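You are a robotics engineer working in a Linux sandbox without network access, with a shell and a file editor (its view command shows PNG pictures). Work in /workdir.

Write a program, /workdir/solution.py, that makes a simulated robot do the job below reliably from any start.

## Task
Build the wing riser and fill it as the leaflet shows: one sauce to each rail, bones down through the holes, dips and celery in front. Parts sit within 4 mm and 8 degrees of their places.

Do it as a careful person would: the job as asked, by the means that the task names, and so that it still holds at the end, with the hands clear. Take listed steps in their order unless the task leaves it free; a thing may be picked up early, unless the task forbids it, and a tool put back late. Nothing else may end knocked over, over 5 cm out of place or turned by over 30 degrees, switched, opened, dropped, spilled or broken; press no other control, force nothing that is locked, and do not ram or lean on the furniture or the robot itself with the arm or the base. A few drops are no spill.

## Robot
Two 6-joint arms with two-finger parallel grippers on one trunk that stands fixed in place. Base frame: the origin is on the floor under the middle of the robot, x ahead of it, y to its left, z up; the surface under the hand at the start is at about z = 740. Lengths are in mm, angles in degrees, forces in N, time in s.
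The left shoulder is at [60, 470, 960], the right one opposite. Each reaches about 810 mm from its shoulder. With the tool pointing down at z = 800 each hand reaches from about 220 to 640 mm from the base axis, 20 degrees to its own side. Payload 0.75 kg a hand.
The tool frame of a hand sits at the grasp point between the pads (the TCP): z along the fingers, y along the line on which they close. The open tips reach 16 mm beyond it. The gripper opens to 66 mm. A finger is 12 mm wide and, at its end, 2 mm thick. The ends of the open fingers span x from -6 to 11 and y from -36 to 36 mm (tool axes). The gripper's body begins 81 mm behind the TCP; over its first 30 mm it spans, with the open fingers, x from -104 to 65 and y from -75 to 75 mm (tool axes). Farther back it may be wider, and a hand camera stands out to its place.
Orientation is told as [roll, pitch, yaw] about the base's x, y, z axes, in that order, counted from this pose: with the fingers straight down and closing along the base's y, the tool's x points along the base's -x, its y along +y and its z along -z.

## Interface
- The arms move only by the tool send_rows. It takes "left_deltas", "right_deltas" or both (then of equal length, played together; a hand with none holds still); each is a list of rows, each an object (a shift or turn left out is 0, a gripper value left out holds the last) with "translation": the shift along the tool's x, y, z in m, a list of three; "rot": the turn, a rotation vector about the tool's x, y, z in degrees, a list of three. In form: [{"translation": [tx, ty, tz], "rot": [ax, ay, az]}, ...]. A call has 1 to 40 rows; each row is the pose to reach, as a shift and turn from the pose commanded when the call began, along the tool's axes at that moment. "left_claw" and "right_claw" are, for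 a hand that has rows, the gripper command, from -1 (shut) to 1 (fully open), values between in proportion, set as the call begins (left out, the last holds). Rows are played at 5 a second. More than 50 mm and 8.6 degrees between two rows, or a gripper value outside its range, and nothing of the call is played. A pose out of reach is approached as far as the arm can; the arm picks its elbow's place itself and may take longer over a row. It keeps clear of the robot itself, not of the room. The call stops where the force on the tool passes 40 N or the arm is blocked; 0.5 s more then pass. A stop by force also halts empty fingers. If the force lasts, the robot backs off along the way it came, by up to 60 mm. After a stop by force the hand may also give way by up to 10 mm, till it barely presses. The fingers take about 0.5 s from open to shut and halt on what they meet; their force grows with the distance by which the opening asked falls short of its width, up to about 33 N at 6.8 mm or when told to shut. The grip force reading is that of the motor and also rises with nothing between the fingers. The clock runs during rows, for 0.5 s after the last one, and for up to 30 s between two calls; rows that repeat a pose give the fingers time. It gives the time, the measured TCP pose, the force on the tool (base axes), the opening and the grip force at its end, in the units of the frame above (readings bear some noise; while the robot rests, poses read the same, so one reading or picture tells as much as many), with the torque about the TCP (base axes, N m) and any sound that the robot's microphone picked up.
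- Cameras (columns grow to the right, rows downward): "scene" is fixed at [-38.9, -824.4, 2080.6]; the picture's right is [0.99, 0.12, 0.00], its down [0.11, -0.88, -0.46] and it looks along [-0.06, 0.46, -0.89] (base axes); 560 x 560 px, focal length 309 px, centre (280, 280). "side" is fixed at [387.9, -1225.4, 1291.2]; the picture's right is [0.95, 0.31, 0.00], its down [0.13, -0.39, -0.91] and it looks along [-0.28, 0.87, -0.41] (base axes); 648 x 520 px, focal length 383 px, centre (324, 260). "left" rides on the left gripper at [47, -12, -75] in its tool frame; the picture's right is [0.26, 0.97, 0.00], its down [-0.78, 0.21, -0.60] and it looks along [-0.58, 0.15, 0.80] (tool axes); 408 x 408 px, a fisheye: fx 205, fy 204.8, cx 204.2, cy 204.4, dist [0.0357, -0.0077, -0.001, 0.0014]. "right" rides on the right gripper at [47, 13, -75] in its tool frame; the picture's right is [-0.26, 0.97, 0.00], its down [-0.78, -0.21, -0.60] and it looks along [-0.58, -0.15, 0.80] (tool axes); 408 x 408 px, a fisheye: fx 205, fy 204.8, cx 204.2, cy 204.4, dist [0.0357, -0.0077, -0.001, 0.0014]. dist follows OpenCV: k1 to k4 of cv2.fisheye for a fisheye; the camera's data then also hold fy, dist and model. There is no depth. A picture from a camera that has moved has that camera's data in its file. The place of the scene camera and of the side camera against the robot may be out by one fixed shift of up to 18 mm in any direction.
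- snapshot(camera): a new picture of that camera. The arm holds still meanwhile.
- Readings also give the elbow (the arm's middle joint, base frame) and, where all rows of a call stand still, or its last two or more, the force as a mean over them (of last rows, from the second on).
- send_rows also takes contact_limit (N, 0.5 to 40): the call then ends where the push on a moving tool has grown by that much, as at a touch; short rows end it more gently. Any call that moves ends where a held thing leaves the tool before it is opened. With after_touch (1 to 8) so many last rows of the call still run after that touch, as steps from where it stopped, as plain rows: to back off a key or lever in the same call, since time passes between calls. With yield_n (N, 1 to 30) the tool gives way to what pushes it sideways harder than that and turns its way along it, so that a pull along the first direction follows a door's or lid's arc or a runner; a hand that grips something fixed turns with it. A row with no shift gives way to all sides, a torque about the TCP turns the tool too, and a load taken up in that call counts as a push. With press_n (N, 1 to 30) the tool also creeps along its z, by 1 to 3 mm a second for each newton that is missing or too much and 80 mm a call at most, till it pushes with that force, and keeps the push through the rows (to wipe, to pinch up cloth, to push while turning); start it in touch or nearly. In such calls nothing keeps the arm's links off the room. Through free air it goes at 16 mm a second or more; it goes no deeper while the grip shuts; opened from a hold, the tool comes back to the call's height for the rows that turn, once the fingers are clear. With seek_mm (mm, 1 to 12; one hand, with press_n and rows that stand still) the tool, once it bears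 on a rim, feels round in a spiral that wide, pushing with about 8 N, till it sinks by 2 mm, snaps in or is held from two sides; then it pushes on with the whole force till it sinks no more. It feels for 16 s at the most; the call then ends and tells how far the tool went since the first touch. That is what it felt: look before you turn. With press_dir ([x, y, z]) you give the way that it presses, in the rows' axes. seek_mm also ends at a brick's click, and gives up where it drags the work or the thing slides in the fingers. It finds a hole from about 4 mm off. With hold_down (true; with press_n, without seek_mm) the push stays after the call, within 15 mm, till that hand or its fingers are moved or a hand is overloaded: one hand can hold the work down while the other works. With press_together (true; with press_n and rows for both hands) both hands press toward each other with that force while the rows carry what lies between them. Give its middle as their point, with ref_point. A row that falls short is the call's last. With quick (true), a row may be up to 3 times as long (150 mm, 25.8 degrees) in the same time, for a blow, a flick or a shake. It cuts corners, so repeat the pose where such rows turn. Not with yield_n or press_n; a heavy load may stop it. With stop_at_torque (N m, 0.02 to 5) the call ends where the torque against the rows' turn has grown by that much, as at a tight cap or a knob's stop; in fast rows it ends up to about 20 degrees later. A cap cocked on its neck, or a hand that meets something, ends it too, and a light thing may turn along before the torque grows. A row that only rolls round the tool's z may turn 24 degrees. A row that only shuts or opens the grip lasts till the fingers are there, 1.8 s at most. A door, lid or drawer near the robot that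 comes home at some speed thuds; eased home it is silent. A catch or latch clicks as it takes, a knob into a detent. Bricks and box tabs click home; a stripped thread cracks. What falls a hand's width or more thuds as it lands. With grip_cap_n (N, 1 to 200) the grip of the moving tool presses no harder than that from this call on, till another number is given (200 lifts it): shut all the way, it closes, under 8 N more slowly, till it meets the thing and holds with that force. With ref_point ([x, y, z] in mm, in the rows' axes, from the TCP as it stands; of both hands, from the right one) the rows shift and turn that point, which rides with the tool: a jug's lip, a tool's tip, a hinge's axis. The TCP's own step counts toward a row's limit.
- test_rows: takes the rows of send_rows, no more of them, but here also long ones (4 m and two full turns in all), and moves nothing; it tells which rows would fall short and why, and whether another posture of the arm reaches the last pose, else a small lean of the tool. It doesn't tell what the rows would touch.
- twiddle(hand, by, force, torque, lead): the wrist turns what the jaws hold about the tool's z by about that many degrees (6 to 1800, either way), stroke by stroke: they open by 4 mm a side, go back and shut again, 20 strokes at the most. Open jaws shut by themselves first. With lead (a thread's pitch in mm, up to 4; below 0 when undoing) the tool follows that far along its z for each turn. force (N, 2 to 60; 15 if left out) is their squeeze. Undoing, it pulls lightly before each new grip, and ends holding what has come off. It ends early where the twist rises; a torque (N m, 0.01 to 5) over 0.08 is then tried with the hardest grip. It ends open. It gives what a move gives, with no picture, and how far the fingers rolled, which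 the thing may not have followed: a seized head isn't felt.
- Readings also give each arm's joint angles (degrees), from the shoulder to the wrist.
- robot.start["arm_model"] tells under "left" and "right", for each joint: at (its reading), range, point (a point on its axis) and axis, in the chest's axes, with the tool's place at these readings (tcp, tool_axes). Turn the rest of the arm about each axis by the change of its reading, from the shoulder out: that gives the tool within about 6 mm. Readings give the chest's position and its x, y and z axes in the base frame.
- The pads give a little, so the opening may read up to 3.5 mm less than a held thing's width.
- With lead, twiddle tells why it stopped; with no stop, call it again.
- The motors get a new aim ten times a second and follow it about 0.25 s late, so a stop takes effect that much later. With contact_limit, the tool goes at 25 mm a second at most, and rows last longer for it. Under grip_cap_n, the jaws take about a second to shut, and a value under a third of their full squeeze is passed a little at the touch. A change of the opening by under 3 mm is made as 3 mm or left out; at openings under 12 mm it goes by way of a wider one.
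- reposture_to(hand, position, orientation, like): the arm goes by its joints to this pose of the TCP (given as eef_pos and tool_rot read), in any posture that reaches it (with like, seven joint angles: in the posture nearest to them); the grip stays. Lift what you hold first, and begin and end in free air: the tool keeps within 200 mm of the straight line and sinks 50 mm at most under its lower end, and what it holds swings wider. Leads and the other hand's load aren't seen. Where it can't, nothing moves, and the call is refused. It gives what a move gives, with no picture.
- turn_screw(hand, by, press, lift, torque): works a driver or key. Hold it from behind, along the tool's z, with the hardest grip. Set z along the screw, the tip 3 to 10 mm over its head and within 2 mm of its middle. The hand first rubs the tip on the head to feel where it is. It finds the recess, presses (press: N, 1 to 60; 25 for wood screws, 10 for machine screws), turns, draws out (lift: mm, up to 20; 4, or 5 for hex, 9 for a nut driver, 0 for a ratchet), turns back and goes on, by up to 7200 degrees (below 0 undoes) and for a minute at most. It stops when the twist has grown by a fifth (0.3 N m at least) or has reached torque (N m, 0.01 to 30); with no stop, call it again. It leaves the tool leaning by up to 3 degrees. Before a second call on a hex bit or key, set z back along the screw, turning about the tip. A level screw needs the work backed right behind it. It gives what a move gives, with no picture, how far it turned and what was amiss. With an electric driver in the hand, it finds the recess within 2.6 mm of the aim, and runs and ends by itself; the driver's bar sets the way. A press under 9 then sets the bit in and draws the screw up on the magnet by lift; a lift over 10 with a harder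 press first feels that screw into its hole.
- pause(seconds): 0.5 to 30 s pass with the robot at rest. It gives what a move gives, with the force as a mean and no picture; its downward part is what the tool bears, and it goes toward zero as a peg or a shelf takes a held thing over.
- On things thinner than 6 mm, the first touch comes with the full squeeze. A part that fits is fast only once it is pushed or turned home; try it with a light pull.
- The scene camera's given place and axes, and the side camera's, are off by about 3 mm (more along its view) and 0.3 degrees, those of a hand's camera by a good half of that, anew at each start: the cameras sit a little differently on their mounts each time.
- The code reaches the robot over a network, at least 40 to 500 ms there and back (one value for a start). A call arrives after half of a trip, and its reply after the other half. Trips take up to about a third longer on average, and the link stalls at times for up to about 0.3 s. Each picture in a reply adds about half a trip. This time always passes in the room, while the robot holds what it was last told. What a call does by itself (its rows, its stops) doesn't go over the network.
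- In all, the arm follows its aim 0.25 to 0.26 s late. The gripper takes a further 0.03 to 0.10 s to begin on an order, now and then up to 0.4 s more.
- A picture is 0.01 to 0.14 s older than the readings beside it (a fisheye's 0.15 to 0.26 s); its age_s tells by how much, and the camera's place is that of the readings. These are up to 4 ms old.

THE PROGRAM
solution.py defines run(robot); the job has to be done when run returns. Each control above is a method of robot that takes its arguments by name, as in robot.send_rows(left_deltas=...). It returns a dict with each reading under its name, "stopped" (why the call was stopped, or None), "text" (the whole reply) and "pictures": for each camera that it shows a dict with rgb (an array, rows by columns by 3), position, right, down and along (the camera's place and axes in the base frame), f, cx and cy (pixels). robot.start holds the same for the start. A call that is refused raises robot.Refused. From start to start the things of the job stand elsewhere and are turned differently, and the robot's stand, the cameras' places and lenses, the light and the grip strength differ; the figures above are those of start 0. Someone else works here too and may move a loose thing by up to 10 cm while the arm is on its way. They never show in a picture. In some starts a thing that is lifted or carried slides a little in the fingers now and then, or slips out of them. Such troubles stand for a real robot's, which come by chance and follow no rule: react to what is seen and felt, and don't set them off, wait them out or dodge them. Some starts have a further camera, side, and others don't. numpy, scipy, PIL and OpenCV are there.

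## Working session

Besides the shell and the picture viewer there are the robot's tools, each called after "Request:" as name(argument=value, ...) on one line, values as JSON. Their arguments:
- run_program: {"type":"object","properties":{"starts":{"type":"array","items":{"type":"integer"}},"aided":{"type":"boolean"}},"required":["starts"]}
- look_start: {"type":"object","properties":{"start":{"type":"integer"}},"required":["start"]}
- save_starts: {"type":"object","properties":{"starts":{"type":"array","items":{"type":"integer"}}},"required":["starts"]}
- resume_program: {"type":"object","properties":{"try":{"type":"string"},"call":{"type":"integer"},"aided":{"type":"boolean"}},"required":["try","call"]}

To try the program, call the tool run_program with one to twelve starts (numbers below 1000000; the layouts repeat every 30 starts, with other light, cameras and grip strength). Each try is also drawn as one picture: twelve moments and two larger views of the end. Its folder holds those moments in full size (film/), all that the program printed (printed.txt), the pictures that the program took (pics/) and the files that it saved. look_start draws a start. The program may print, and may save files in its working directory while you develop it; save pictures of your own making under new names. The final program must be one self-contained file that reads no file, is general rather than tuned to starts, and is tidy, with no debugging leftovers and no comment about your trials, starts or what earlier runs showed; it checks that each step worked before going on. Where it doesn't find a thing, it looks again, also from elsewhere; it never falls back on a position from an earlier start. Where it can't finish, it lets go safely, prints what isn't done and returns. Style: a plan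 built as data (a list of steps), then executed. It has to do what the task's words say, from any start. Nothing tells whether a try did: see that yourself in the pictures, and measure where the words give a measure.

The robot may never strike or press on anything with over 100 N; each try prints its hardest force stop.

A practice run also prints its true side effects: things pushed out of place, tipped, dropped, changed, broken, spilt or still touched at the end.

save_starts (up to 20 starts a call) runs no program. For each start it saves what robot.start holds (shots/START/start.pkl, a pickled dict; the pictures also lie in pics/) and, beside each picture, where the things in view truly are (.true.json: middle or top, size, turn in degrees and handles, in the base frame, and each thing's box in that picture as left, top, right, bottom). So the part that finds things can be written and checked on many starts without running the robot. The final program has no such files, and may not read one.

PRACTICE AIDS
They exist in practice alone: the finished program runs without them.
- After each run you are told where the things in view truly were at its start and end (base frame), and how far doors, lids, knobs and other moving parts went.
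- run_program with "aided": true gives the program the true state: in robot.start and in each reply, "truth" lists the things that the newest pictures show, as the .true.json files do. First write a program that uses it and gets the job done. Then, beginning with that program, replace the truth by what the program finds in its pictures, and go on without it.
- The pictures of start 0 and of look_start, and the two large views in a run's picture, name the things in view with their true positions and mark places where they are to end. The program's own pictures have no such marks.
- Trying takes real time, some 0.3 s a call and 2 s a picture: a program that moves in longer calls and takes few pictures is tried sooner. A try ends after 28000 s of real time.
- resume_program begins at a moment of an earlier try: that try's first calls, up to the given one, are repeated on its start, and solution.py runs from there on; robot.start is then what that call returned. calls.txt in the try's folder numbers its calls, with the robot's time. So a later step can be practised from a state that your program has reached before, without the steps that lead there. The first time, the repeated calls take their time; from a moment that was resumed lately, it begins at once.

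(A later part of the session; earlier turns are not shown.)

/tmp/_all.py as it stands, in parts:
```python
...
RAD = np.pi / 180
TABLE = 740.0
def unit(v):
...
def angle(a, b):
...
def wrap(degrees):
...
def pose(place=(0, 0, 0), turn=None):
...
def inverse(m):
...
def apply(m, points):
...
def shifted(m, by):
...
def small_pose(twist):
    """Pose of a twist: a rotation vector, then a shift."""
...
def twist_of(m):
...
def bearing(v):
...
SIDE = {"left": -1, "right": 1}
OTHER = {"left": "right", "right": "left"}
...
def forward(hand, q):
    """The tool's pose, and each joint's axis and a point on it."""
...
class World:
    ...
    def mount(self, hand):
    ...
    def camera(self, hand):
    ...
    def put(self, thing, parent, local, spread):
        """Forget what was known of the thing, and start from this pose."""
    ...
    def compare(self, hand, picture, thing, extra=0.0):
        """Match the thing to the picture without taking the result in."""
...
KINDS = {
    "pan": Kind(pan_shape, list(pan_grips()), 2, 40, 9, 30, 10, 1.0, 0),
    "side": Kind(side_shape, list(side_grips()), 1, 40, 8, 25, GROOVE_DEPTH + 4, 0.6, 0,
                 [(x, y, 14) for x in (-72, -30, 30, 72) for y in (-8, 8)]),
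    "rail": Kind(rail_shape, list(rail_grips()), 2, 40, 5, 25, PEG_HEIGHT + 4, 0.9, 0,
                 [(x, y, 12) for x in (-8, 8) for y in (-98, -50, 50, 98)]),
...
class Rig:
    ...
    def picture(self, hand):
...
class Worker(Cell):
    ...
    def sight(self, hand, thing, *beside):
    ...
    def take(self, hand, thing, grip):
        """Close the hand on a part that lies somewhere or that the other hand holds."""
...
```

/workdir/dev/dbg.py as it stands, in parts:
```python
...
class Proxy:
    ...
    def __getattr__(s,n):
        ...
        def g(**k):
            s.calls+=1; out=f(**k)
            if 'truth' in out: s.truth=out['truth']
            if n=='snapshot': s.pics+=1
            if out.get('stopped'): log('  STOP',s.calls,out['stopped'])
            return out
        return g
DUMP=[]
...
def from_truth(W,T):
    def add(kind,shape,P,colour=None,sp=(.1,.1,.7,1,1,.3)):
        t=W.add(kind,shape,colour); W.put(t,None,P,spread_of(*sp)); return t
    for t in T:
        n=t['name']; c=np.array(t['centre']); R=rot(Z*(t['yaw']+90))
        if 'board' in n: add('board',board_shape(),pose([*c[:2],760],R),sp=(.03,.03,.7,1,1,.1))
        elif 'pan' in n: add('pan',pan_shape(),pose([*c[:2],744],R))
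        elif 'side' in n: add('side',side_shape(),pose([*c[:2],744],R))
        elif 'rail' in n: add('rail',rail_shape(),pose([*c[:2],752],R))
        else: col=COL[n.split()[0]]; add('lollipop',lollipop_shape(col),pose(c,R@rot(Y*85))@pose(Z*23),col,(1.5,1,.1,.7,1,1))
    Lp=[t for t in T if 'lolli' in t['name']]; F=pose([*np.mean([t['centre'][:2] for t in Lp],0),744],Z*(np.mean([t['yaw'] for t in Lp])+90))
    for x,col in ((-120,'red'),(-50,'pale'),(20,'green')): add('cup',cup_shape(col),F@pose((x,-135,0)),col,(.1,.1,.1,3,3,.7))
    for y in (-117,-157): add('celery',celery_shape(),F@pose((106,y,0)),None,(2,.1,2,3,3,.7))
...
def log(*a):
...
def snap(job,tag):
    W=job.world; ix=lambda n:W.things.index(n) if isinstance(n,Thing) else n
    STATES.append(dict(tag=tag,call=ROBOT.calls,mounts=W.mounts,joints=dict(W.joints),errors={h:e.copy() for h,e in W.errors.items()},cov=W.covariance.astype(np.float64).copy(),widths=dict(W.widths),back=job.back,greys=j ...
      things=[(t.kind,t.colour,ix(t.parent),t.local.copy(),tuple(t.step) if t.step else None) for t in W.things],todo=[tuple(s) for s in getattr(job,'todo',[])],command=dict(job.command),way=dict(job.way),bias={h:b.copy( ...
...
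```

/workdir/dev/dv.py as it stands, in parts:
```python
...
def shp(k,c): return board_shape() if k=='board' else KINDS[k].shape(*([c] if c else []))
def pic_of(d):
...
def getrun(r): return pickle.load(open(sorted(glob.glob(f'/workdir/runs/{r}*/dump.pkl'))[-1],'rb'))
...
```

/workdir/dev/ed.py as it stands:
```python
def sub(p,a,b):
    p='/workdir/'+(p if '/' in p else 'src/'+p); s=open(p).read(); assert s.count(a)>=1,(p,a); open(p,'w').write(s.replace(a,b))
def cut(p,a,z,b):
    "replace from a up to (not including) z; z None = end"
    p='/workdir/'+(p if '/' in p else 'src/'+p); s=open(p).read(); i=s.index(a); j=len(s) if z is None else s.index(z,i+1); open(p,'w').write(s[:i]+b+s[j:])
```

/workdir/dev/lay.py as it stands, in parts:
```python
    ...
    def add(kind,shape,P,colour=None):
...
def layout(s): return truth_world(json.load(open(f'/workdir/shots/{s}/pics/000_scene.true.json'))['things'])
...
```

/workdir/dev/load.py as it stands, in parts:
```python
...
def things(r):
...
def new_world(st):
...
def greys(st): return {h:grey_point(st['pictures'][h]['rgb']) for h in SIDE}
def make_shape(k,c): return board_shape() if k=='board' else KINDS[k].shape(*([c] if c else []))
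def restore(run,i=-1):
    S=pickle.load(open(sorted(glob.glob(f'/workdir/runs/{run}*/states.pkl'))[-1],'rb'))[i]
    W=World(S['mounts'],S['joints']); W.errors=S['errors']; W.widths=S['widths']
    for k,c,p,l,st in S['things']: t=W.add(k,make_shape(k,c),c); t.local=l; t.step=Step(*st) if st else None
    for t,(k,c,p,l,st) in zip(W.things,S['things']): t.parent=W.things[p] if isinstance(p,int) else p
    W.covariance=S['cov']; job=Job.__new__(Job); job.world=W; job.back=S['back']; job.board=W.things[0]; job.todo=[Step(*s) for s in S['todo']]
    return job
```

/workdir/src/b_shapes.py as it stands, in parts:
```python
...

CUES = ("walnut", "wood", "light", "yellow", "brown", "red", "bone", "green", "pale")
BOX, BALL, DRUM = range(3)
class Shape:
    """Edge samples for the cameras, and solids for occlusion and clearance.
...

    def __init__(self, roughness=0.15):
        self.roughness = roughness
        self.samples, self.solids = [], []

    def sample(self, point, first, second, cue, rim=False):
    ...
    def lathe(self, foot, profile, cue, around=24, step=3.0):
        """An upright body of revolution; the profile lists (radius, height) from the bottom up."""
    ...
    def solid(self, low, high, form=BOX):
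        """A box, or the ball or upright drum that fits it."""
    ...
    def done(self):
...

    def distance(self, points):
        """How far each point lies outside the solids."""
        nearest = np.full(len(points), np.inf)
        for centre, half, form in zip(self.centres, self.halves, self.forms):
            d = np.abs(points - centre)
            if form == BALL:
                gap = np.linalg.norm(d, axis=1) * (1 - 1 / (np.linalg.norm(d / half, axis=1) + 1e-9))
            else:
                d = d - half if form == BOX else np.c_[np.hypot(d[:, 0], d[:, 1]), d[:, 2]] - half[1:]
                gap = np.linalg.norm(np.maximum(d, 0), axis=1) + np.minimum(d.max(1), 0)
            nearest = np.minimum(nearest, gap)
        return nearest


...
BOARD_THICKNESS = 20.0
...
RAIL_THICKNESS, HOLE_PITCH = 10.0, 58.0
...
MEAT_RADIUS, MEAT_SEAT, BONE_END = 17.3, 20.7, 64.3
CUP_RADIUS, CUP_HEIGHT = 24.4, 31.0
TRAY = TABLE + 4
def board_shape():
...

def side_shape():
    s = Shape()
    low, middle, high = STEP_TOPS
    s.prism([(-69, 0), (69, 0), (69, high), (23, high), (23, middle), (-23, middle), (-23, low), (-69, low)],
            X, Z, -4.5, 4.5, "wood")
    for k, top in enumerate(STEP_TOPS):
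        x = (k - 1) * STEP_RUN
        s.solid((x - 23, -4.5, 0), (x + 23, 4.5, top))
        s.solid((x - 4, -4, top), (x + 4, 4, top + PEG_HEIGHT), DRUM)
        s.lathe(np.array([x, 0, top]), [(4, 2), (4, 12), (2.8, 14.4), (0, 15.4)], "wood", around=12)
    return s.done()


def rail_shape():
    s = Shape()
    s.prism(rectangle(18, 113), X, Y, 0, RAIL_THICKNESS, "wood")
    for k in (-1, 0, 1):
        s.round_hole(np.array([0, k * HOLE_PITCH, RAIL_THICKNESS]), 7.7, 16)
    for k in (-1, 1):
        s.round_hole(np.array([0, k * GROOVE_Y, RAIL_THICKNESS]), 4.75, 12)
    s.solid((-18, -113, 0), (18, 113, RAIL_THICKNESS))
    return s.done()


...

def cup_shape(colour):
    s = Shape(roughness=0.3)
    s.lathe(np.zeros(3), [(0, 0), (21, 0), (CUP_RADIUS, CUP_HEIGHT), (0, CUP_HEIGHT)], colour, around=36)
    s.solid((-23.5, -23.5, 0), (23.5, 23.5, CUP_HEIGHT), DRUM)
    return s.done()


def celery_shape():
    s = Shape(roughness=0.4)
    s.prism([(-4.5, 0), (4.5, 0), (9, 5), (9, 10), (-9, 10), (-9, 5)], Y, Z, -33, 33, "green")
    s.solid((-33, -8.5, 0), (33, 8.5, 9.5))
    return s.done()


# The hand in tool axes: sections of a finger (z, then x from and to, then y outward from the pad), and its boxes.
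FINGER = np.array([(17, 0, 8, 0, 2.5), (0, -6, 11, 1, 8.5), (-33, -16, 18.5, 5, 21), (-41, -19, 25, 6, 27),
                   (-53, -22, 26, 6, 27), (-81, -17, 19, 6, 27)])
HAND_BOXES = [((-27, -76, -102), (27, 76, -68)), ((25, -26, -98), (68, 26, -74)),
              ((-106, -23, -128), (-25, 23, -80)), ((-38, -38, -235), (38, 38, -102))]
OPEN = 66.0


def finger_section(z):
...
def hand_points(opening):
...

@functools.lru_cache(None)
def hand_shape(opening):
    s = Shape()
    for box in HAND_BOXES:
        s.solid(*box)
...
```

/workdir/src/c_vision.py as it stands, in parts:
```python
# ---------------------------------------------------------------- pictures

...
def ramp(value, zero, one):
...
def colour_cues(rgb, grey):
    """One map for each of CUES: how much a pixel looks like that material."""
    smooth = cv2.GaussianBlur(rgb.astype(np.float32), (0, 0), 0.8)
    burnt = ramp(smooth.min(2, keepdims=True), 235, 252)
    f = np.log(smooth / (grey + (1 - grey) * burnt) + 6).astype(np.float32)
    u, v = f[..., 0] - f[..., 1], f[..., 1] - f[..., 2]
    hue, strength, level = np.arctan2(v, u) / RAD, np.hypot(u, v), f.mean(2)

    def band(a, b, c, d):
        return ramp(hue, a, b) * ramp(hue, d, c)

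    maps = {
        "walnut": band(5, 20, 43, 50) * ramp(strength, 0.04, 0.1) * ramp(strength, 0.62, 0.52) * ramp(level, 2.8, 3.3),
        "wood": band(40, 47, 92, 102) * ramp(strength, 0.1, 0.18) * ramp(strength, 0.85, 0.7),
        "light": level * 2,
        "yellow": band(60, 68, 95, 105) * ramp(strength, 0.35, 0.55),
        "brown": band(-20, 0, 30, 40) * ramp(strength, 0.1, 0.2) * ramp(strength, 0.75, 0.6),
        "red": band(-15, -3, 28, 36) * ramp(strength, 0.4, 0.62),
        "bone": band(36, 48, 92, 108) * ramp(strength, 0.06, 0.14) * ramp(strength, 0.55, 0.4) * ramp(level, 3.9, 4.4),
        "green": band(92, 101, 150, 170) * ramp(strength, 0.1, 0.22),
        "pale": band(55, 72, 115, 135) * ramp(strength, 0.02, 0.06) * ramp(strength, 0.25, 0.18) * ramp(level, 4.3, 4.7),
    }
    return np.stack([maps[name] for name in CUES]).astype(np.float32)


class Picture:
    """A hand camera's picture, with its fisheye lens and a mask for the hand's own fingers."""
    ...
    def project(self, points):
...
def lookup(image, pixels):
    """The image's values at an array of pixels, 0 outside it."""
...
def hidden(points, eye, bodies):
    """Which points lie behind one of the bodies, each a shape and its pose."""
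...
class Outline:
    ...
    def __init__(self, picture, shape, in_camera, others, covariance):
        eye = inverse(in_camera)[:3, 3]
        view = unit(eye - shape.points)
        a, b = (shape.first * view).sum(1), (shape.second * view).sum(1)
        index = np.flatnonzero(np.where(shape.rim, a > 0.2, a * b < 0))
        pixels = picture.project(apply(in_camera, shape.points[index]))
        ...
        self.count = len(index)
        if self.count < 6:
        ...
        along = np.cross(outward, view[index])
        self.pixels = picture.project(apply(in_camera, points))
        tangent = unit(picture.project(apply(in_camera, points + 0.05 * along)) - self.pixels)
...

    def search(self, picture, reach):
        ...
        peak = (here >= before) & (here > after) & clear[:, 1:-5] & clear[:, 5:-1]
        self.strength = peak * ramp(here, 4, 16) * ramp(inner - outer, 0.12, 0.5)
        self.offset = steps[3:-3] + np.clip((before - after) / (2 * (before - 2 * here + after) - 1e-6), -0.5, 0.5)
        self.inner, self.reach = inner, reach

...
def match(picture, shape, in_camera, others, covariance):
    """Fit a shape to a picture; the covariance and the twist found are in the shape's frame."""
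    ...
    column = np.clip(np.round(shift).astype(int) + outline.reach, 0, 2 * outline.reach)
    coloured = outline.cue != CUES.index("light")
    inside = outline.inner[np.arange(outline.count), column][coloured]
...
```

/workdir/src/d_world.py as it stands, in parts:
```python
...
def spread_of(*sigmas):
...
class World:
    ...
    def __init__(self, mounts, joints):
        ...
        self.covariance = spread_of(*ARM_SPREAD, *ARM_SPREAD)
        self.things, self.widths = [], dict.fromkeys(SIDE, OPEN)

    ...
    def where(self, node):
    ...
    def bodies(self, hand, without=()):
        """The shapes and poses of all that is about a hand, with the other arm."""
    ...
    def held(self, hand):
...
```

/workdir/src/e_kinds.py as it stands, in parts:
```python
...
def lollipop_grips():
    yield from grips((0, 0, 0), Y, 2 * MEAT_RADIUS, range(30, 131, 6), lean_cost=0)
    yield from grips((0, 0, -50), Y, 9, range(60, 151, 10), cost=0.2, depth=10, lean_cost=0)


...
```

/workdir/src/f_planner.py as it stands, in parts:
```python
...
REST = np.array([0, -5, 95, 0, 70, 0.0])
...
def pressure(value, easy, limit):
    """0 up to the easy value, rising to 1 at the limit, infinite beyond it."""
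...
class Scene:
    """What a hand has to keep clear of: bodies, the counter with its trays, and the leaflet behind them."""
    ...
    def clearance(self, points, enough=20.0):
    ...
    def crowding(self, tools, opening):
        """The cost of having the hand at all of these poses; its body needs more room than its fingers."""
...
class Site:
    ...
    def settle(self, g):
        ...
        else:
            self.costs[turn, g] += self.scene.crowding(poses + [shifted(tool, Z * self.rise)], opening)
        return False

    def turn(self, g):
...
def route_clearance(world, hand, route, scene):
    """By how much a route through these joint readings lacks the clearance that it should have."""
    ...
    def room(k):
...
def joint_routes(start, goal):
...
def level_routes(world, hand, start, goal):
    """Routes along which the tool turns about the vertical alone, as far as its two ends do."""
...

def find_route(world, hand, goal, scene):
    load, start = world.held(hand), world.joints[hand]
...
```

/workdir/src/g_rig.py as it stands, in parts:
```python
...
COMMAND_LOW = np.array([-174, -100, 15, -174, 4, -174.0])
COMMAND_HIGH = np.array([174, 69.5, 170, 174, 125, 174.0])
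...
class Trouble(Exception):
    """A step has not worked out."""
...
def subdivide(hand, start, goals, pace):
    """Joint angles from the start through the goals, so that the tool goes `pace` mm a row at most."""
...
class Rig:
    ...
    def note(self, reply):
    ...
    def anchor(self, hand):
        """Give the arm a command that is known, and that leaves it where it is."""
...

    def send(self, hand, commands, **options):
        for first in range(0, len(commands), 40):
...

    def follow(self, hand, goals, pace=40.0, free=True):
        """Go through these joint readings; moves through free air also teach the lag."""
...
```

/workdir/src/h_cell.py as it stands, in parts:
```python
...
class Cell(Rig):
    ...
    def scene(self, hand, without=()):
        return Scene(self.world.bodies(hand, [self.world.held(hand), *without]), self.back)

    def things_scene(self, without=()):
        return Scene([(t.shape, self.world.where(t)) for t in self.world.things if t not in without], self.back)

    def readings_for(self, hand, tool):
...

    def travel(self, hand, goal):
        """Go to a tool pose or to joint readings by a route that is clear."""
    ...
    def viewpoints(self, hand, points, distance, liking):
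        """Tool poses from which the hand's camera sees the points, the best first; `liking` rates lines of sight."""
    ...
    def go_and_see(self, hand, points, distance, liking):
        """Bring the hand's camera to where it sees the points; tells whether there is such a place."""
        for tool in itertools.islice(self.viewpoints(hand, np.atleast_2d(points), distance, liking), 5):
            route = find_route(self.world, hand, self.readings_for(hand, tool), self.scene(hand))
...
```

View /tmp/v.png

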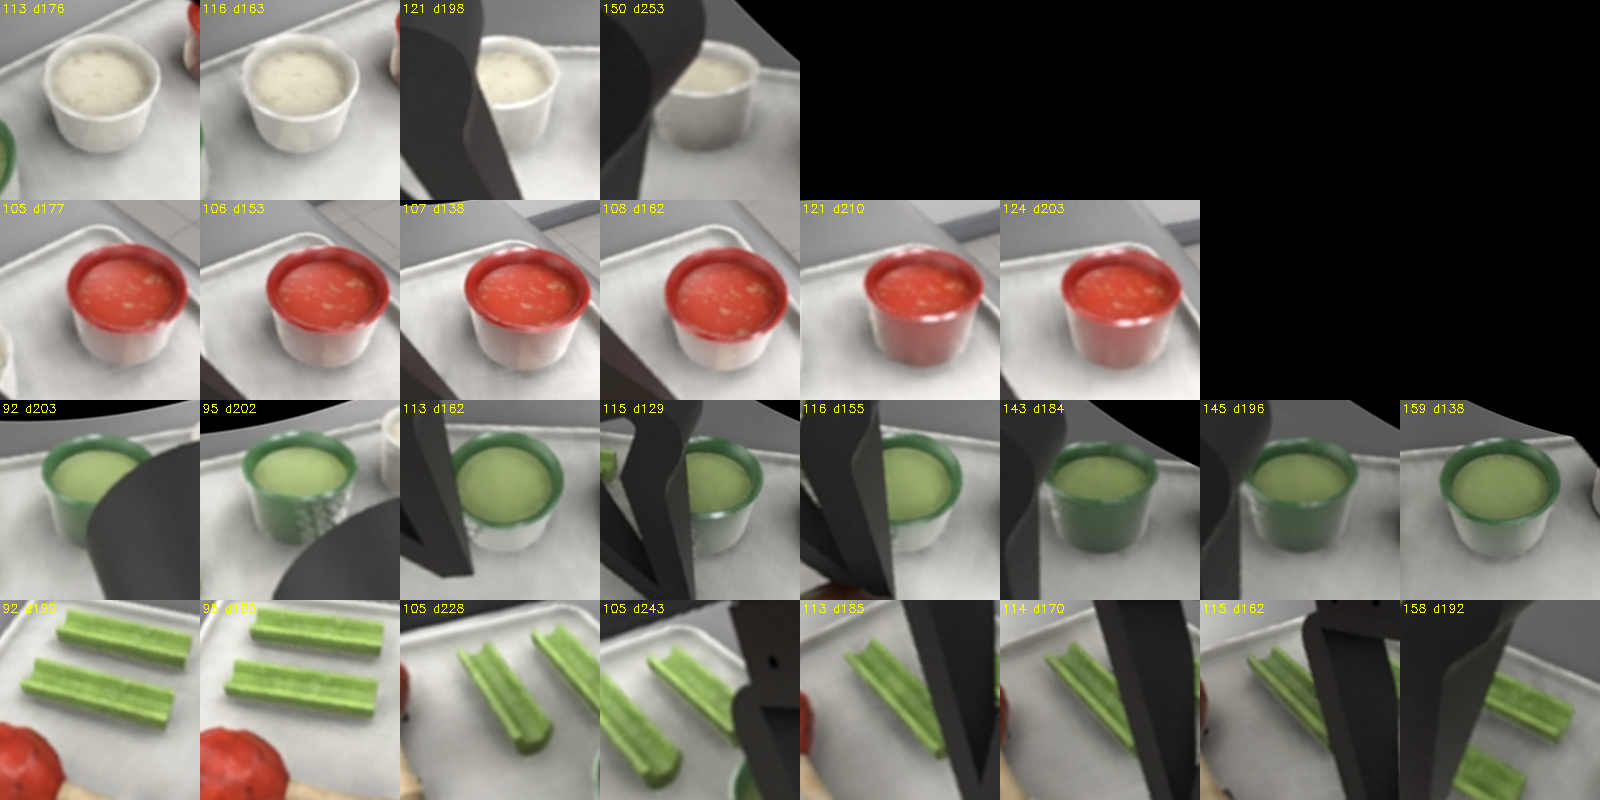

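```bash
cd /workdir/dev; python3 - <<'EOF'
from ed import *
sub('b_shapes.py','"green", "pale")','"green", "pale", "any")')
cut('b_shapes.py','def cup_shape','def celery_shape','''def cup_shape(colour):
    """Its glossy wall mirrors what is around, so only the rim and the dip go by colour."""
    s = Shape(roughness=0.35)
    s.lathe(np.zeros(3), [(0, 0), (20.5, 0), (22.8, 25)], "any", around=36, step=5)
    for out in map(heading, range(0, 360, 8)):
        s.sample(CUP_RADIUS * out + (CUP_HEIGHT - 1) * Z, Z, out, "any" if colour == "pale" else colour, rim=True)
        if colour == "pale":
            s.sample(20.7 * out + 25 * Z, Z, out, colour)
    s.solid((-23.5, -23.5, 0), (23.5, 23.5, CUP_HEIGHT), DRUM)
    return s.done()


def rests_shape():
    """What a lollipop lies on, in a frame on the tray under its meat, with the bone along -x."""
    s = Shape()
    s.solid((-53, -8, 0), (-47, 8, 9))
    for y in (-12.5, 12.5):
        s.solid((-8, y - 1.5, 0), (7, y + 1.5, 4))
    return s.done()


''')
sub('c_vision.py','''ramp(level, 4.3, 4.7),
''','''ramp(level, 4.3, 4.7),
        "any": 0 * level,
''')
sub('c_vision.py','''        self.strength = peak * ramp(here, 4, 16) * ramp(inner - outer, 0.12, 0.5)
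''','''        fitting = np.where(self.cue[:, None] == CUES.index("any"), 0.8, ramp(inner - outer, 0.12, 0.5))
        self.strength = peak * ramp(here, 4, 16) * fitting
''')
sub('c_vision.py','''coloured = outline.cue != CUES.index("light")''','''coloured = ~np.isin(outline.cue, [CUES.index("light"), CUES.index("any")])''')
sub('d_world.py','''self.things, self.widths = [], dict.fromkeys(SIDE, OPEN)''','''self.things, self.fixtures, self.widths = [], [], dict.fromkeys(SIDE, OPEN)''')
sub('h_cell.py','''Scene(self.world.bodies(hand, [self.world.held(hand), *without]), self.back)''','''Scene(self.world.bodies(hand, [self.world.held(hand), *without]) + self.world.fixtures, self.back)''')
sub('h_cell.py','''Scene([(t.shape, self.world.where(t)) for t in self.world.things if t not in without], self.back)''','''Scene([(t.shape, self.world.where(t)) for t in self.world.things if t not in without] + self.world.fixtures,
                     self.back)''')
sub('e_kinds.py','(0, 0, -50), Y, 9, range(60, 151, 10)','(0, 0, -37), Y, 9, range(60, 151, 10)')
sub('f_planner.py','''            self.costs[turn, g] += self.scene.crowding(poses + [shifted(tool, Z * self.rise)], opening)
''','''            self.costs[turn, g] += self.scene.crowding(poses + [shifted(tool, Z * self.rise)], opening)
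            self.costs[turn, g] += pressure(self.scene.clearance(apply(tool, hand_points(width)), 3), 3, 0.5)
''')
cut('f_planner.py','def find_route',None,'''def clear_routes(world, hand, goal, scene):
    """Routes to these joint readings that are clear, and then those that are nearly so."""
    load, start, nearly = world.held(hand), world.joints[hand], []
    for route in level_routes(world, hand, start, goal) if load and load.kind == "cup" else joint_routes(start, goal):
        lack = route_clearance(world, hand, route, scene)
        if lack <= 0:
            yield route[1:]
        elif lack < 8:
            nearly.append((lack, route[1:]))
    yield from (route for _, route in sorted(nearly, key=lambda entry: entry[0]))


''')
cut('h_cell.py','    def travel','    def rest','''    def try_travel(self, hand, goal):
        """Go to a tool pose or to joint readings, if there is a clear route that the robot can take."""
        goal = self.readings_for(hand, goal) if goal.ndim == 2 else goal
        for route in itertools.islice(clear_routes(self.world, hand, goal, self.scene(hand)), 12):
            if self.can_follow(hand, route):
                self.follow(hand, route, pace=28 if self.world.held(hand) else 42)
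                return True
        return False

    def travel(self, hand, goal):
        """Go there; an empty hand that is in the way makes room."""
        other = OTHER[hand]
        if not (self.try_travel(hand, goal)
                or not self.world.held(other) and self.try_travel(other, REST) and self.try_travel(hand, goal)):
            raise Trouble(f"no clear way for the {hand} hand")

''')
cut('h_cell.py','        for tool in itertools.islice(self.viewpoints',None,'''        tools = itertools.islice(self.viewpoints(hand, np.atleast_2d(points), distance, liking), 6)
        return any(self.try_travel(hand, tool) for tool in tools)


''')
cut('g_rig.py','    def send(','    def follow','''    def deltas(self, hand, commands):
        back = inverse(forward(hand, self.command[hand])[0])
        twists = [twist_of(back @ forward(hand, q)[0]) for q in commands]
        return {hand + "_deltas": [{"translation": (t[3:] / 1000).tolist(), "rot": t[:3].tolist()} for t in twists]}

    def can_follow(self, hand, goals):
        rows = subdivide(hand, self.command[hand], np.clip(goals, COMMAND_LOW, COMMAND_HIGH), 42)
        return "short" not in self.robot.test_rows(**self.deltas(hand, rows[::-(len(rows) // 40 + 1)][::-1]))["text"]

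    def send(self, hand, commands, **options):
        for first in range(0, len(commands), 40):
            rows = commands[first:first + 40]
            self.note(self.robot.send_rows(**self.deltas(hand, rows), **options))
            self.command[hand] = rows[-1]
            why = self.reply["stopped"] or "short" in self.reply["text"] and "it fell short"
            if why:
                self.anchor(hand)
                raise Trouble(f"the {hand} arm was stopped: {why}")

''')
sub('dev/dbg.py',"            return out\n","""            odd=[l for l in out.get('text','').split('\\n') if l and not l.startswith(('time','left_','right_','chest','every row','picture','camera')) and n!='snapshot']
            if odd and not out.get('stopped'): log('  TEXT',s.calls,n,' | '.join(odd)[:200])
            return out
""")
sub('dev/dbg.py',"    Lp=[t for t in T if 'lolli'","""    W.fixtures=[(rests_shape(),pose([*t.local[:2,3],744],Z*bearing(t.local[:3,2]))) for t in W.things if t.kind=='lollipop']
    Lp=[t for t in T if 'lolli'""")
sub('dev/dbg.py',"back=job.back,","back=job.back,fixtures=[p for _,p in W.fixtures],")
sub('dev/load.py',"    W.covariance=S['cov'];","    W.fixtures=[(rests_shape(),p) for p in S.get('fixtures',[])]\n    W.covariance=S['cov'];")
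sub('dev/dbg.py',"((-120,'red'),(-50,'pale'),(20,'green'))","((-113,'red'),(-48,'pale'),(20,'green'))")
EOF
cat > t15.py <<'EOF'
from dv import *
D=getrun(sys.argv[1]); kind=sys.argv[2]; rng=np.random.default_rng(0)
for col in sys.argv[3:]:
  for i,d in enumerate(D):
    B=[(shp(k,c),M) for k,c,M in d['things']]
    for j,(k,c,M) in enumerate(d['things']):
        if k!=kind or str(c)!=col or np.linalg.norm(M[:3,3])>230 or angle(M[:3,3],Z)>50: continue
        p=pic_of(d); R=[]
        for t in range(4):
            M1=M@pose((*rng.normal(0,2.5,2),0)); m=match(p,B[j][0],M1,B[:j]+B[j+1:],spread_of(.2,.2,.1,4,4,.5))
            if m.seen>20: R.append([*(d['camera']@M1@small_pose(m.twist))[:3,3],m.seen,m.edges,m.inside])
        if R: print(col,i,np.median(R,0).round(2),np.std(R,0)[:2].round(1))
EOF
python3 t15.py 013_start0 cup pale red green
```

```text
pale 105 [ 443.77 -384.36  743.93   30.      0.82    1.  ] [0.  0.1]
pale 113 [ 445.14 -381.58  745.44   69.      0.88    1.  ] [0. 0.]
pale 114 [ 446.06 -382.53  744.87   67.5     0.74    1.  ] [0.  1.2]
pale 115 [ 446.18 -383.41  744.32   60.5     0.81    1.  ] [0.1 0.8]
pale 116 [ 445.8  -383.04  744.69   69.      0.65    1.  ] [0.2 1.1]
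pale 121 [ 444.39 -384.2   744.22   34.      0.83    1.  ] [0.9 2.6]
pale 122 [ 444.85 -385.36  744.1    25.      0.75    1.  ] [1.  4.4]
pale 124 [ 439.57 -387.13  744.07   22.      0.32    0.31] [0. 0.]
pale 145 [ 446.88 -382.3   744.48   50.      0.6     1.  ] [0.2 0.5]
red 105 [ 373.2  -369.36  744.47   62.      0.68    0.73] [2.7 3. ]
red 106 [ 372.49 -370.18  744.56   64.      0.56    0.73] [1.9 4.3]
red 107 [ 370.82 -366.95  745.52   66.5     0.84    0.87] [0. 0.]
red 108 [ 370.79 -367.29  745.1    63.5     0.94    0.96] [0.1 0.1]
red 121 [ 371.15 -368.32  744.43   53.5     0.75    0.88] [0.1 0.1]
red 122 [ 370.88 -367.97  744.56   56.5     0.79    0.86] [0. 0.]
red 123 [ 373.61 -370.12  744.21   45.      0.54    0.79] [2.5 2.4]
red 124 [ 371.01 -368.87  744.55   57.      0.74    0.87] [2.8 0.5]
green 92 [ 515.19 -389.15  744.35   36.      0.64    1.  ] [0.7 1.7]
green 93 [ 514.64 -383.81  744.13   22.      0.5     1.  ] [0.1 0.8]
green 95 [ 513.6  -388.9   744.33   51.      0.57    1.  ] [0.5 0.1]
green 105 [ 515.84 -386.19  744.04   22.      0.7     0.96] [0.9 0.1]
green 106 [ 514.86 -386.8   743.96   22.5     0.58    1.  ] [0.8 0.6]
green 113 [ 514.22 -385.55  744.99   45.5     0.92    1.  ] [0. 0.]
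green 114 [ 514.75 -385.58  744.09   41.      0.83    0.99] [0.  0.1]
green 115 [ 514.68 -385.78  744.33   33.5     0.87    0.95] [0. 0.]
green 116 [ 514.7  -386.4   744.14   35.      0.94    1.  ] [0. 0.]
green 142 [ 516.18 -385.65  744.63   58.5     0.63    0.99] [0.4 0. ]
green 143 [ 516.52 -385.28  744.78   49.5     0.67    1.  ] [0.1 0.1]
green 144 [ 517.38 -385.11  744.01   30.      0.57    0.98] [0.1 0. ]
green 145 [ 516.04 -385.92  744.55   46.      0.62    1.  ] [0.2 0.2]
green 158 [ 516.1  -384.05  745.32   56.      0.88    1.  ] [0. 0.]
green 159 [ 516.48 -383.38  746.2    62.      0.79    0.98] [0. 0.]
green 160 [ 516.62 -383.11  745.49   49.5     0.59    0.91] [0.1 0.5]
```

```bash
cd /workdir; cat > src/j_finder.py <<'EOF'
# ---------------------------------------------------------------- finding the parts

# How each kind lies at the start, and how closely: tilts and turn, then shifts, in the room's axes.
LYING = {
    "board": (pose(Z * (TABLE + BOARD_THICKNESS)), (0.03, 0.03, 6, 25, 25, 0.2)),
    "pan": (pose(Z * TRAY), (0.3, 0.3, 2.5, 4, 4, 1)),
    "side": (pose(Z * TRAY), (0.7, 0.7, 3, 5, 5, 1)),
    "rail": (pose(Z * (TRAY + 8)), (0.3, 0.3, 2, 4, 4, 1)),
    "lollipop": (pose(Z * (TRAY + MEAT_RADIUS), Y * 85), (0.1, 2, 6, 4, 4, 1)),
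    "cup": (pose(Z * TRAY), (0.2, 0.2, 0.1, 4, 4, 1)),
    "celery": (pose(Z * TRAY), (2, 0.5, 6, 4, 4, 1)),
}
PARTS = ([("pan", None)] + [("rail", None)] * 3 + [("side", None)] * 2 + [("cup", colour) for colour in ("red", "green", "pale")]
         + [("lollipop", colour) for colour in ("yellow", "brown", "red")] * 3 + [("celery", None)] * 2)


@functools.lru_cache(None)
def shape_of(kind, colour=None):
    return board_shape() if kind == "board" else KINDS[kind].shape(*[colour] * bool(colour))


class TopView:
    """A picture's cues, thrown onto the plane of the trays."""
    STEP, HALF = 1.5, 330

    def __init__(self, picture, camera, middle):
        self.eye, self.corner = camera[:3, 3], middle[:2] - self.HALF
        line = np.arange(0, 2 * self.HALF, self.STEP)
        grid = np.dstack([*np.meshgrid(line + self.corner[0], line + self.corner[1]), np.full((len(line),) * 2, TRAY)])
        pixels = picture.project(apply(inverse(camera), grid))
        clear = lookup(picture.clear, pixels) > 0.99
        clear[[0, -1]] = clear[:, [0, -1]] = False
        self.cues = np.where(clear, [cv2.GaussianBlur(lookup(cue, pixels), (0, 0), 0.8) for cue in picture.cues], np.nan)

    def read(self, cue, points, shifts):
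        """The cues at these points under each of these level shifts; NaN where the picture doesn't show them."""
        scale = (self.eye[2] - TRAY) / np.maximum(self.eye[2] - points[:, 2], 20) / self.STEP
        cells = [np.clip(((points[:, k] - self.eye[k] + shifts[:, k, None]) * scale + (self.eye[k] - self.corner[k]) / self.STEP
                          + 0.5).astype(np.int32), 0, self.cues.shape[1] - 1) for k in (1, 0)]
        return self.cues[cue, cells[0], cells[1]]

    def contrast(self, shape, where, shifts, slack):
        """How well the shape's outline parts its colours from the rest, under each of these shifts."""
        index, outward = shape.outline(apply(inverse(where), self.eye))
        scores = []
        for cue in np.unique(shape.cue[index]):
            if CUES[cue] != "any" and (CUES[cue] != "light" or shape.rim.all()):
                own = np.flatnonzero(shape.cue[index] == cue)
                own = own[::len(own) // 36 + 1]
                inner, outer = (self.read(cue, apply(where, shape.points[index[own]] + way * outward[own]), shifts)
                                for way in (-slack, slack))
                step = np.clip(inner - outer, -0.5, 1)
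                scores.append(np.nansum(step, 1) / np.maximum(np.isfinite(step).sum(1), 0.75 * len(own)))
        return np.min(scores, 0) if scores else np.zeros(len(shifts))

    def proposals(self, kind, colour, reach, slack=3.0):
        """Poses at which a part may lie, the likeliest first."""
        shape, lying, found = shape_of(kind, colour), LYING[kind][0], []
        turns = KINDS[kind].turns if kind in ("pan", "rail", "celery", "cup") else 1
        yaws = np.arange(0, 360 / turns, 1.8 * slack / shape.radius / RAD)
        main, heart = np.bincount(shape.cue[shape.cue != CUES.index("any")]).argmax(), apply(lying, shape.heart)
        line = np.arange(-40, 40, 1.3 * slack)
        near = np.dstack(np.meshgrid(line, line)).reshape(-1, 2)
        for tile in itertools.product(np.arange(-reach, reach + 1, 80), repeat=2):
            spot = np.r_[self.corner + self.HALF + tile, 0]
            shifts = near[self.read(main, (spot + heart)[None], near)[:, 0] > 0.5]
            for yaw in yaws if len(shifts) else ():
                where = pose(spot, Z * yaw) @ lying
                scores = self.contrast(shape, where, shifts, slack)
                found += [(scores[k], shifted(where, np.r_[shifts[k], 0])) for k in np.argsort(-scores)[:12] if scores[k] > 0.3]
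        kept = []
        for score, where in sorted(found, key=lambda entry: -entry[0]):
            if all(np.linalg.norm(where[:3, 3] - other[:3, 3]) > 7 * slack or angle(where[:3, 0], other[:3, 0]) > 150 and turns == 1
                   for _, other in kept):
                kept.append((score, where))
        return kept


EOF
cd dev; python3 - <<'EOF'
from ed import *
sub('b_shapes.py','''    def distance(self, points):''','''    def outline(self, eye):
        """The samples that count as seen from here, and the way outward from each, across the line of sight."""
        view = unit(eye - self.points)
        a, b = (self.first * view).sum(1), (self.second * view).sum(1)
        index = np.flatnonzero(np.where(self.rim, a > 0.2, a * b < 0))
        a, b = a[index, None], b[index, None]
        return index, unit((self.second[index] * a - self.first[index] * b) * np.sign(a))

    def distance(self, points):''')
sub('b_shapes.py','''    def __init__(self, roughness=0.15):
        self.roughness = roughness
''','''    def __init__(self, roughness=0.15, heart=0.0):
        self.roughness, self.heart = roughness, heart * Z
''')
sub('b_shapes.py','''def side_shape():
    s = Shape()''','''def side_shape():
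    s = Shape(heart=50)''')
sub('b_shapes.py','''def rail_shape():
    s = Shape()''','''def rail_shape():
    s = Shape(heart=RAIL_THICKNESS)''')
sub('b_shapes.py','Shape(roughness=0.35)','Shape(roughness=0.35, heart=25)')
sub('b_shapes.py','''def celery_shape():
    s = Shape(roughness=0.4)''','''def celery_shape():
    s = Shape(roughness=0.4, heart=5)''')
cut('c_vision.py','''        view = unit(eye - shape.points)''','''        self.pixels = picture.project(apply(in_camera, points))''','''        index, outward = shape.outline(eye)
        pixels = picture.project(apply(in_camera, shape.points[index]))
        kept = np.unique(np.round(pixels / 3.5), axis=0, return_index=True)[1]
        kept = kept[lookup(picture.clear, pixels[kept]) > 0.99] if len(kept) else kept
        kept = kept[~hidden(apply(in_camera, shape.points[index[kept]]), np.zeros(3), others + [(shape, in_camera)])]
        self.count = len(kept)
        if self.count < 6:
            return
        index, outward = index[kept], outward[kept]
        points = shape.points[index]
        along = np.cross(outward, unit(eye - points))
''')
sub('j_finder.py','''shifts = near[self.read(main, (spot + heart)[None], near)[:, 0] > 0.5]''','''shifts = near[(self.read(main, spot + heart + AROUND, near) > 0.5).sum(1) >= 2]''')
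sub('j_finder.py','''

@functools.lru_cache(None)
def shape_of''','''AROUND = np.array([0 * X, 11 * X, -11 * X, 11 * Y, -11 * Y])


@functools.lru_cache(None)
def shape_of''')
EOF
cat > t16.py <<'EOF'
from lay import *
import time
for s in range(30):
    st=pickle.load(open(f'/workdir/shots/{s}/start.pkl','rb')); T=layout(s).things[0].local; W=new_world(st); G=greys(st); out=''
    B=W.add('board',shape_of('board'))
    for h in SIDE:
        t0=time.time(); p=Picture(st['pictures'][h],G[h],W.mount(h),66); V=TopView(p,W.camera(h),np.array([520,0,0.]))
        P=V.proposals('board',None,160,10); res=[]
        for sc,wh in P[:1]:
          for k in range(4):
            W.put(B,None,wh@pose(turn=Z*90*k),spread_of(*LYING['board'][1])); m=W.compare(h,p,B)[0]; res.append((m.edges*m.seen,m.edges,wrap(bearing(B.local[:3,0])-bearing(T[:3,0]))))
        res.sort(reverse=True)
        out+=' | %s %s %s'%(h[0],'%.2f %s'%(P[0][0],(P[0][1]-T)[:2,3].round()) if P else None,np.round(res[:2],2).tolist())
    print(s,out,'%.1f'%(time.time()-t0))
EOF
python3 t16.py
```

```text
0  | l 0.46 [-6. 72.] [[144.0, 0.62, 2.17], [112.0, 0.59, -177.83]] | r 0.52 [  7. -47.] [[171.0, 0.74, -0.27], [116.0, 0.56, 179.73]] 0.4
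1  | l 0.36 [-69. -20.] [[127.0, 0.66, -1.0], [91.0, 0.64, 179.0]] | r 0.88 [ -2. -20.] [[141.0, 0.69, -1.0], [108.0, 0.57, 179.0]] 0.3
2  | l 0.54 [-37.  13.] [[179.0, 0.69, -2.27], [121.0, 0.61, 177.73]] | r 0.43 [-24. -15.] [[183.0, 0.74, 2.22], [107.0, 0.63, -177.78]] 0.4
3  | l 0.48 [-36.   3.] [[188.0, 0.66, -3.27], [117.0, 0.56, 176.73]] | r 0.80 [-10. -10.] [[184.0, 0.78, -8.97], [124.0, 0.56, 171.03]] 0.4
4  | l 0.54 [-9. 50.] [[206.0, 0.75, -1.83], [123.0, 0.57, 178.17]] | r 0.95 [  4. -30.] [[170.0, 0.83, -3.05], [123.0, 0.53, 176.95]] 0.4
5  | l 0.38 [ 7. 69.] [[140.0, 0.7, -3.27], [104.0, 0.65, 176.73]] | r None [] 0.1
6  | l 0.69 [-21.   3.] [[257.0, 0.82, -6.53], [149.0, 0.61, 173.47]] | r 0.44 [-21. -49.] [[189.0, 0.66, -8.97], [135.0, 0.56, 171.03]] 0.4
7  | l 0.46 [20. 43.] [[155.0, 0.76, -0.83], [108.0, 0.6, 179.17]] | r 0.56 [-32.  15.] [[188.0, 0.72, -6.53], [114.0, 0.58, 173.47]] 0.4
8  | l 0.46 [-23.  53.] [[163.0, 0.66, 3.7], [116.0, 0.58, -176.3]] | r 0.51 [ 29. -55.] [[141.0, 0.7, 0.43], [109.0, 0.57, -179.57]] 0.4
9  | l 0.58 [ -4. -29.] [[172.0, 0.79, 0.43], [80.0, 0.47, -179.57]] | r 0.51 [ 22. -42.] [[206.0, 0.77, 0.43], [133.0, 0.59, -179.57]] 0.4
10  | l 0.42 [-47.   2.] [[127.0, 0.63, -8.97], [90.0, 0.58, 171.03]] | r 0.47 [-19. -65.] [[197.0, 0.78, 2.43], [130.0, 0.61, -177.57]] 0.4
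11  | l 0.89 [ -9. -17.] [[303.0, 0.86, 2.0], [171.0, 0.58, -178.0]] | r 0.97 [-9.  9.] [[281.0, 0.85, 1.17], [164.0, 0.61, -178.83]] 0.4
12  | l 0.78 [15. -4.] [[120.0, 0.73, 1.17], [88.0, 0.53, -178.83]] | r 0.54 [-78. -32.] [[105.0, 0.72, -5.75], [82.0, 0.53, 174.25]] 0.4
13  | l 0.39 [14. 75.] [[153.0, 0.83, -2.83], [99.0, 0.57, 177.17]] | r 0.91 [ 14. -33.] [[148.0, 0.75, -2.83], [96.0, 0.51, 177.17]] 0.4
14  | l 0.64 [-5. -7.] [[205.0, 0.79, 0.43], [105.0, 0.58, -179.57]] | r 0.88 [-5. -7.] [[289.0, 0.84, -2.0], [177.0, 0.6, 178.0]] 0.5
15  | l 0.42 [-57. -12.] [[230.0, 0.81, -4.27], [135.0, 0.59, 175.73]] | r None [] 0.1
16  | l 0.44 [ 0. 82.] [[247.0, 0.82, 0.0], [111.0, 0.43, 90.0]] | r 0.36 [-13. -76.] [[161.0, 0.78, -8.97], [118.0, 0.57, 171.03]] 0.4
17  | l 0.44 [  4. 103.] [[111.0, 0.64, 6.13], [82.0, 0.43, -83.87]] | r 0.47 [ -9. -57.] [[142.0, 0.83, -2.83], [97.0, 0.58, 177.17]] 0.4
18  | l 0.88 [-15.  29.] [[143.0, 0.69, 3.43], [113.0, 0.59, -176.57]] | r 0.75 [-13. -25.] [[181.0, 0.75, -2.27], [120.0, 0.56, 177.73]] 0.4
19  | l 0.98 [-8.  6.] [[186.0, 0.73, 1.43], [117.0, 0.57, -178.57]] | r 0.44 [-47.   6.] [[234.0, 0.78, 4.7], [144.0, 0.61, -175.3]] 0.4
20  | l 0.56 [-12.  -3.] [[164.0, 0.72, -0.27], [96.0, 0.59, 179.73]] | r 0.61 [14. -3.] [[135.0, 0.81, 0.95], [100.0, 0.57, -179.05]] 0.4
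21  | l 0.96 [13.  7.] [[266.0, 0.83, -1.0], [156.0, 0.57, 179.0]] | r 0.97 [0. 7.] [[228.0, 0.8, -1.0], [134.0, 0.63, 179.0]] 0.5
22  | l 0.47 [ 0. 51.] [[187.0, 0.77, 3.0], [118.0, 0.55, -177.0]] | r 1.00 [-13.  10.] [[207.0, 0.78, 5.43], [137.0, 0.57, -174.57]] 0.4
23  | l 0.43 [-6. 26.] [[127.0, 0.77, -0.83], [94.0, 0.6, 179.17]] | r 0.43 [ -6. -82.] [[222.0, 0.77, 2.43], [109.0, 0.48, -177.57]] 0.4
24  | l 0.49 [26. 20.] [[211.0, 0.8, -3.75], [134.0, 0.59, 176.25]] | r 0.69 [ 13. -32.] [[202.0, 0.8, -0.48], [133.0, 0.57, 179.52]] 0.4
25  | l 0.42 [-111.   -6.] [[195.0, 0.75, -7.97], [126.0, 0.6, 172.03]] | r 0.43 [ -3. -58.] [[163.0, 0.72, -2.27], [110.0, 0.58, 177.73]] 0.4
26  | l 0.48 [-26.   2.] [[171.0, 0.75, -1.0], [107.0, 0.64, 179.0]] | r 0.44 [ 15. -78.] [[199.0, 0.8, 1.43], [118.0, 0.46, 91.43]] 0.4
27  | l 0.48 [-37.  -7.] [[260.0, 0.84, -4.27], [145.0, 0.62, 175.73]] | r 0.49 [ 30. -33.] [[142.0, 0.63, 2.65], [108.0, 0.55, -177.35]] 0.5
28  | l 0.43 [-35.  12.] [[157.0, 0.73, -4.27], [97.0, 0.63, 175.73]] | r 0.84 [ 17. -14.] [[178.0, 0.82, 1.43], [126.0, 0.56, -178.57]] 0.4
29  | l 0.77 [-15.  12.] [[138.0, 0.72, 0.43], [106.0, 0.56, -179.57]] | r 0.33 [  39. -109.] [[50.0, 0.2, 100.62], [43.0, 0.17, -79.38]] 0.4
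```

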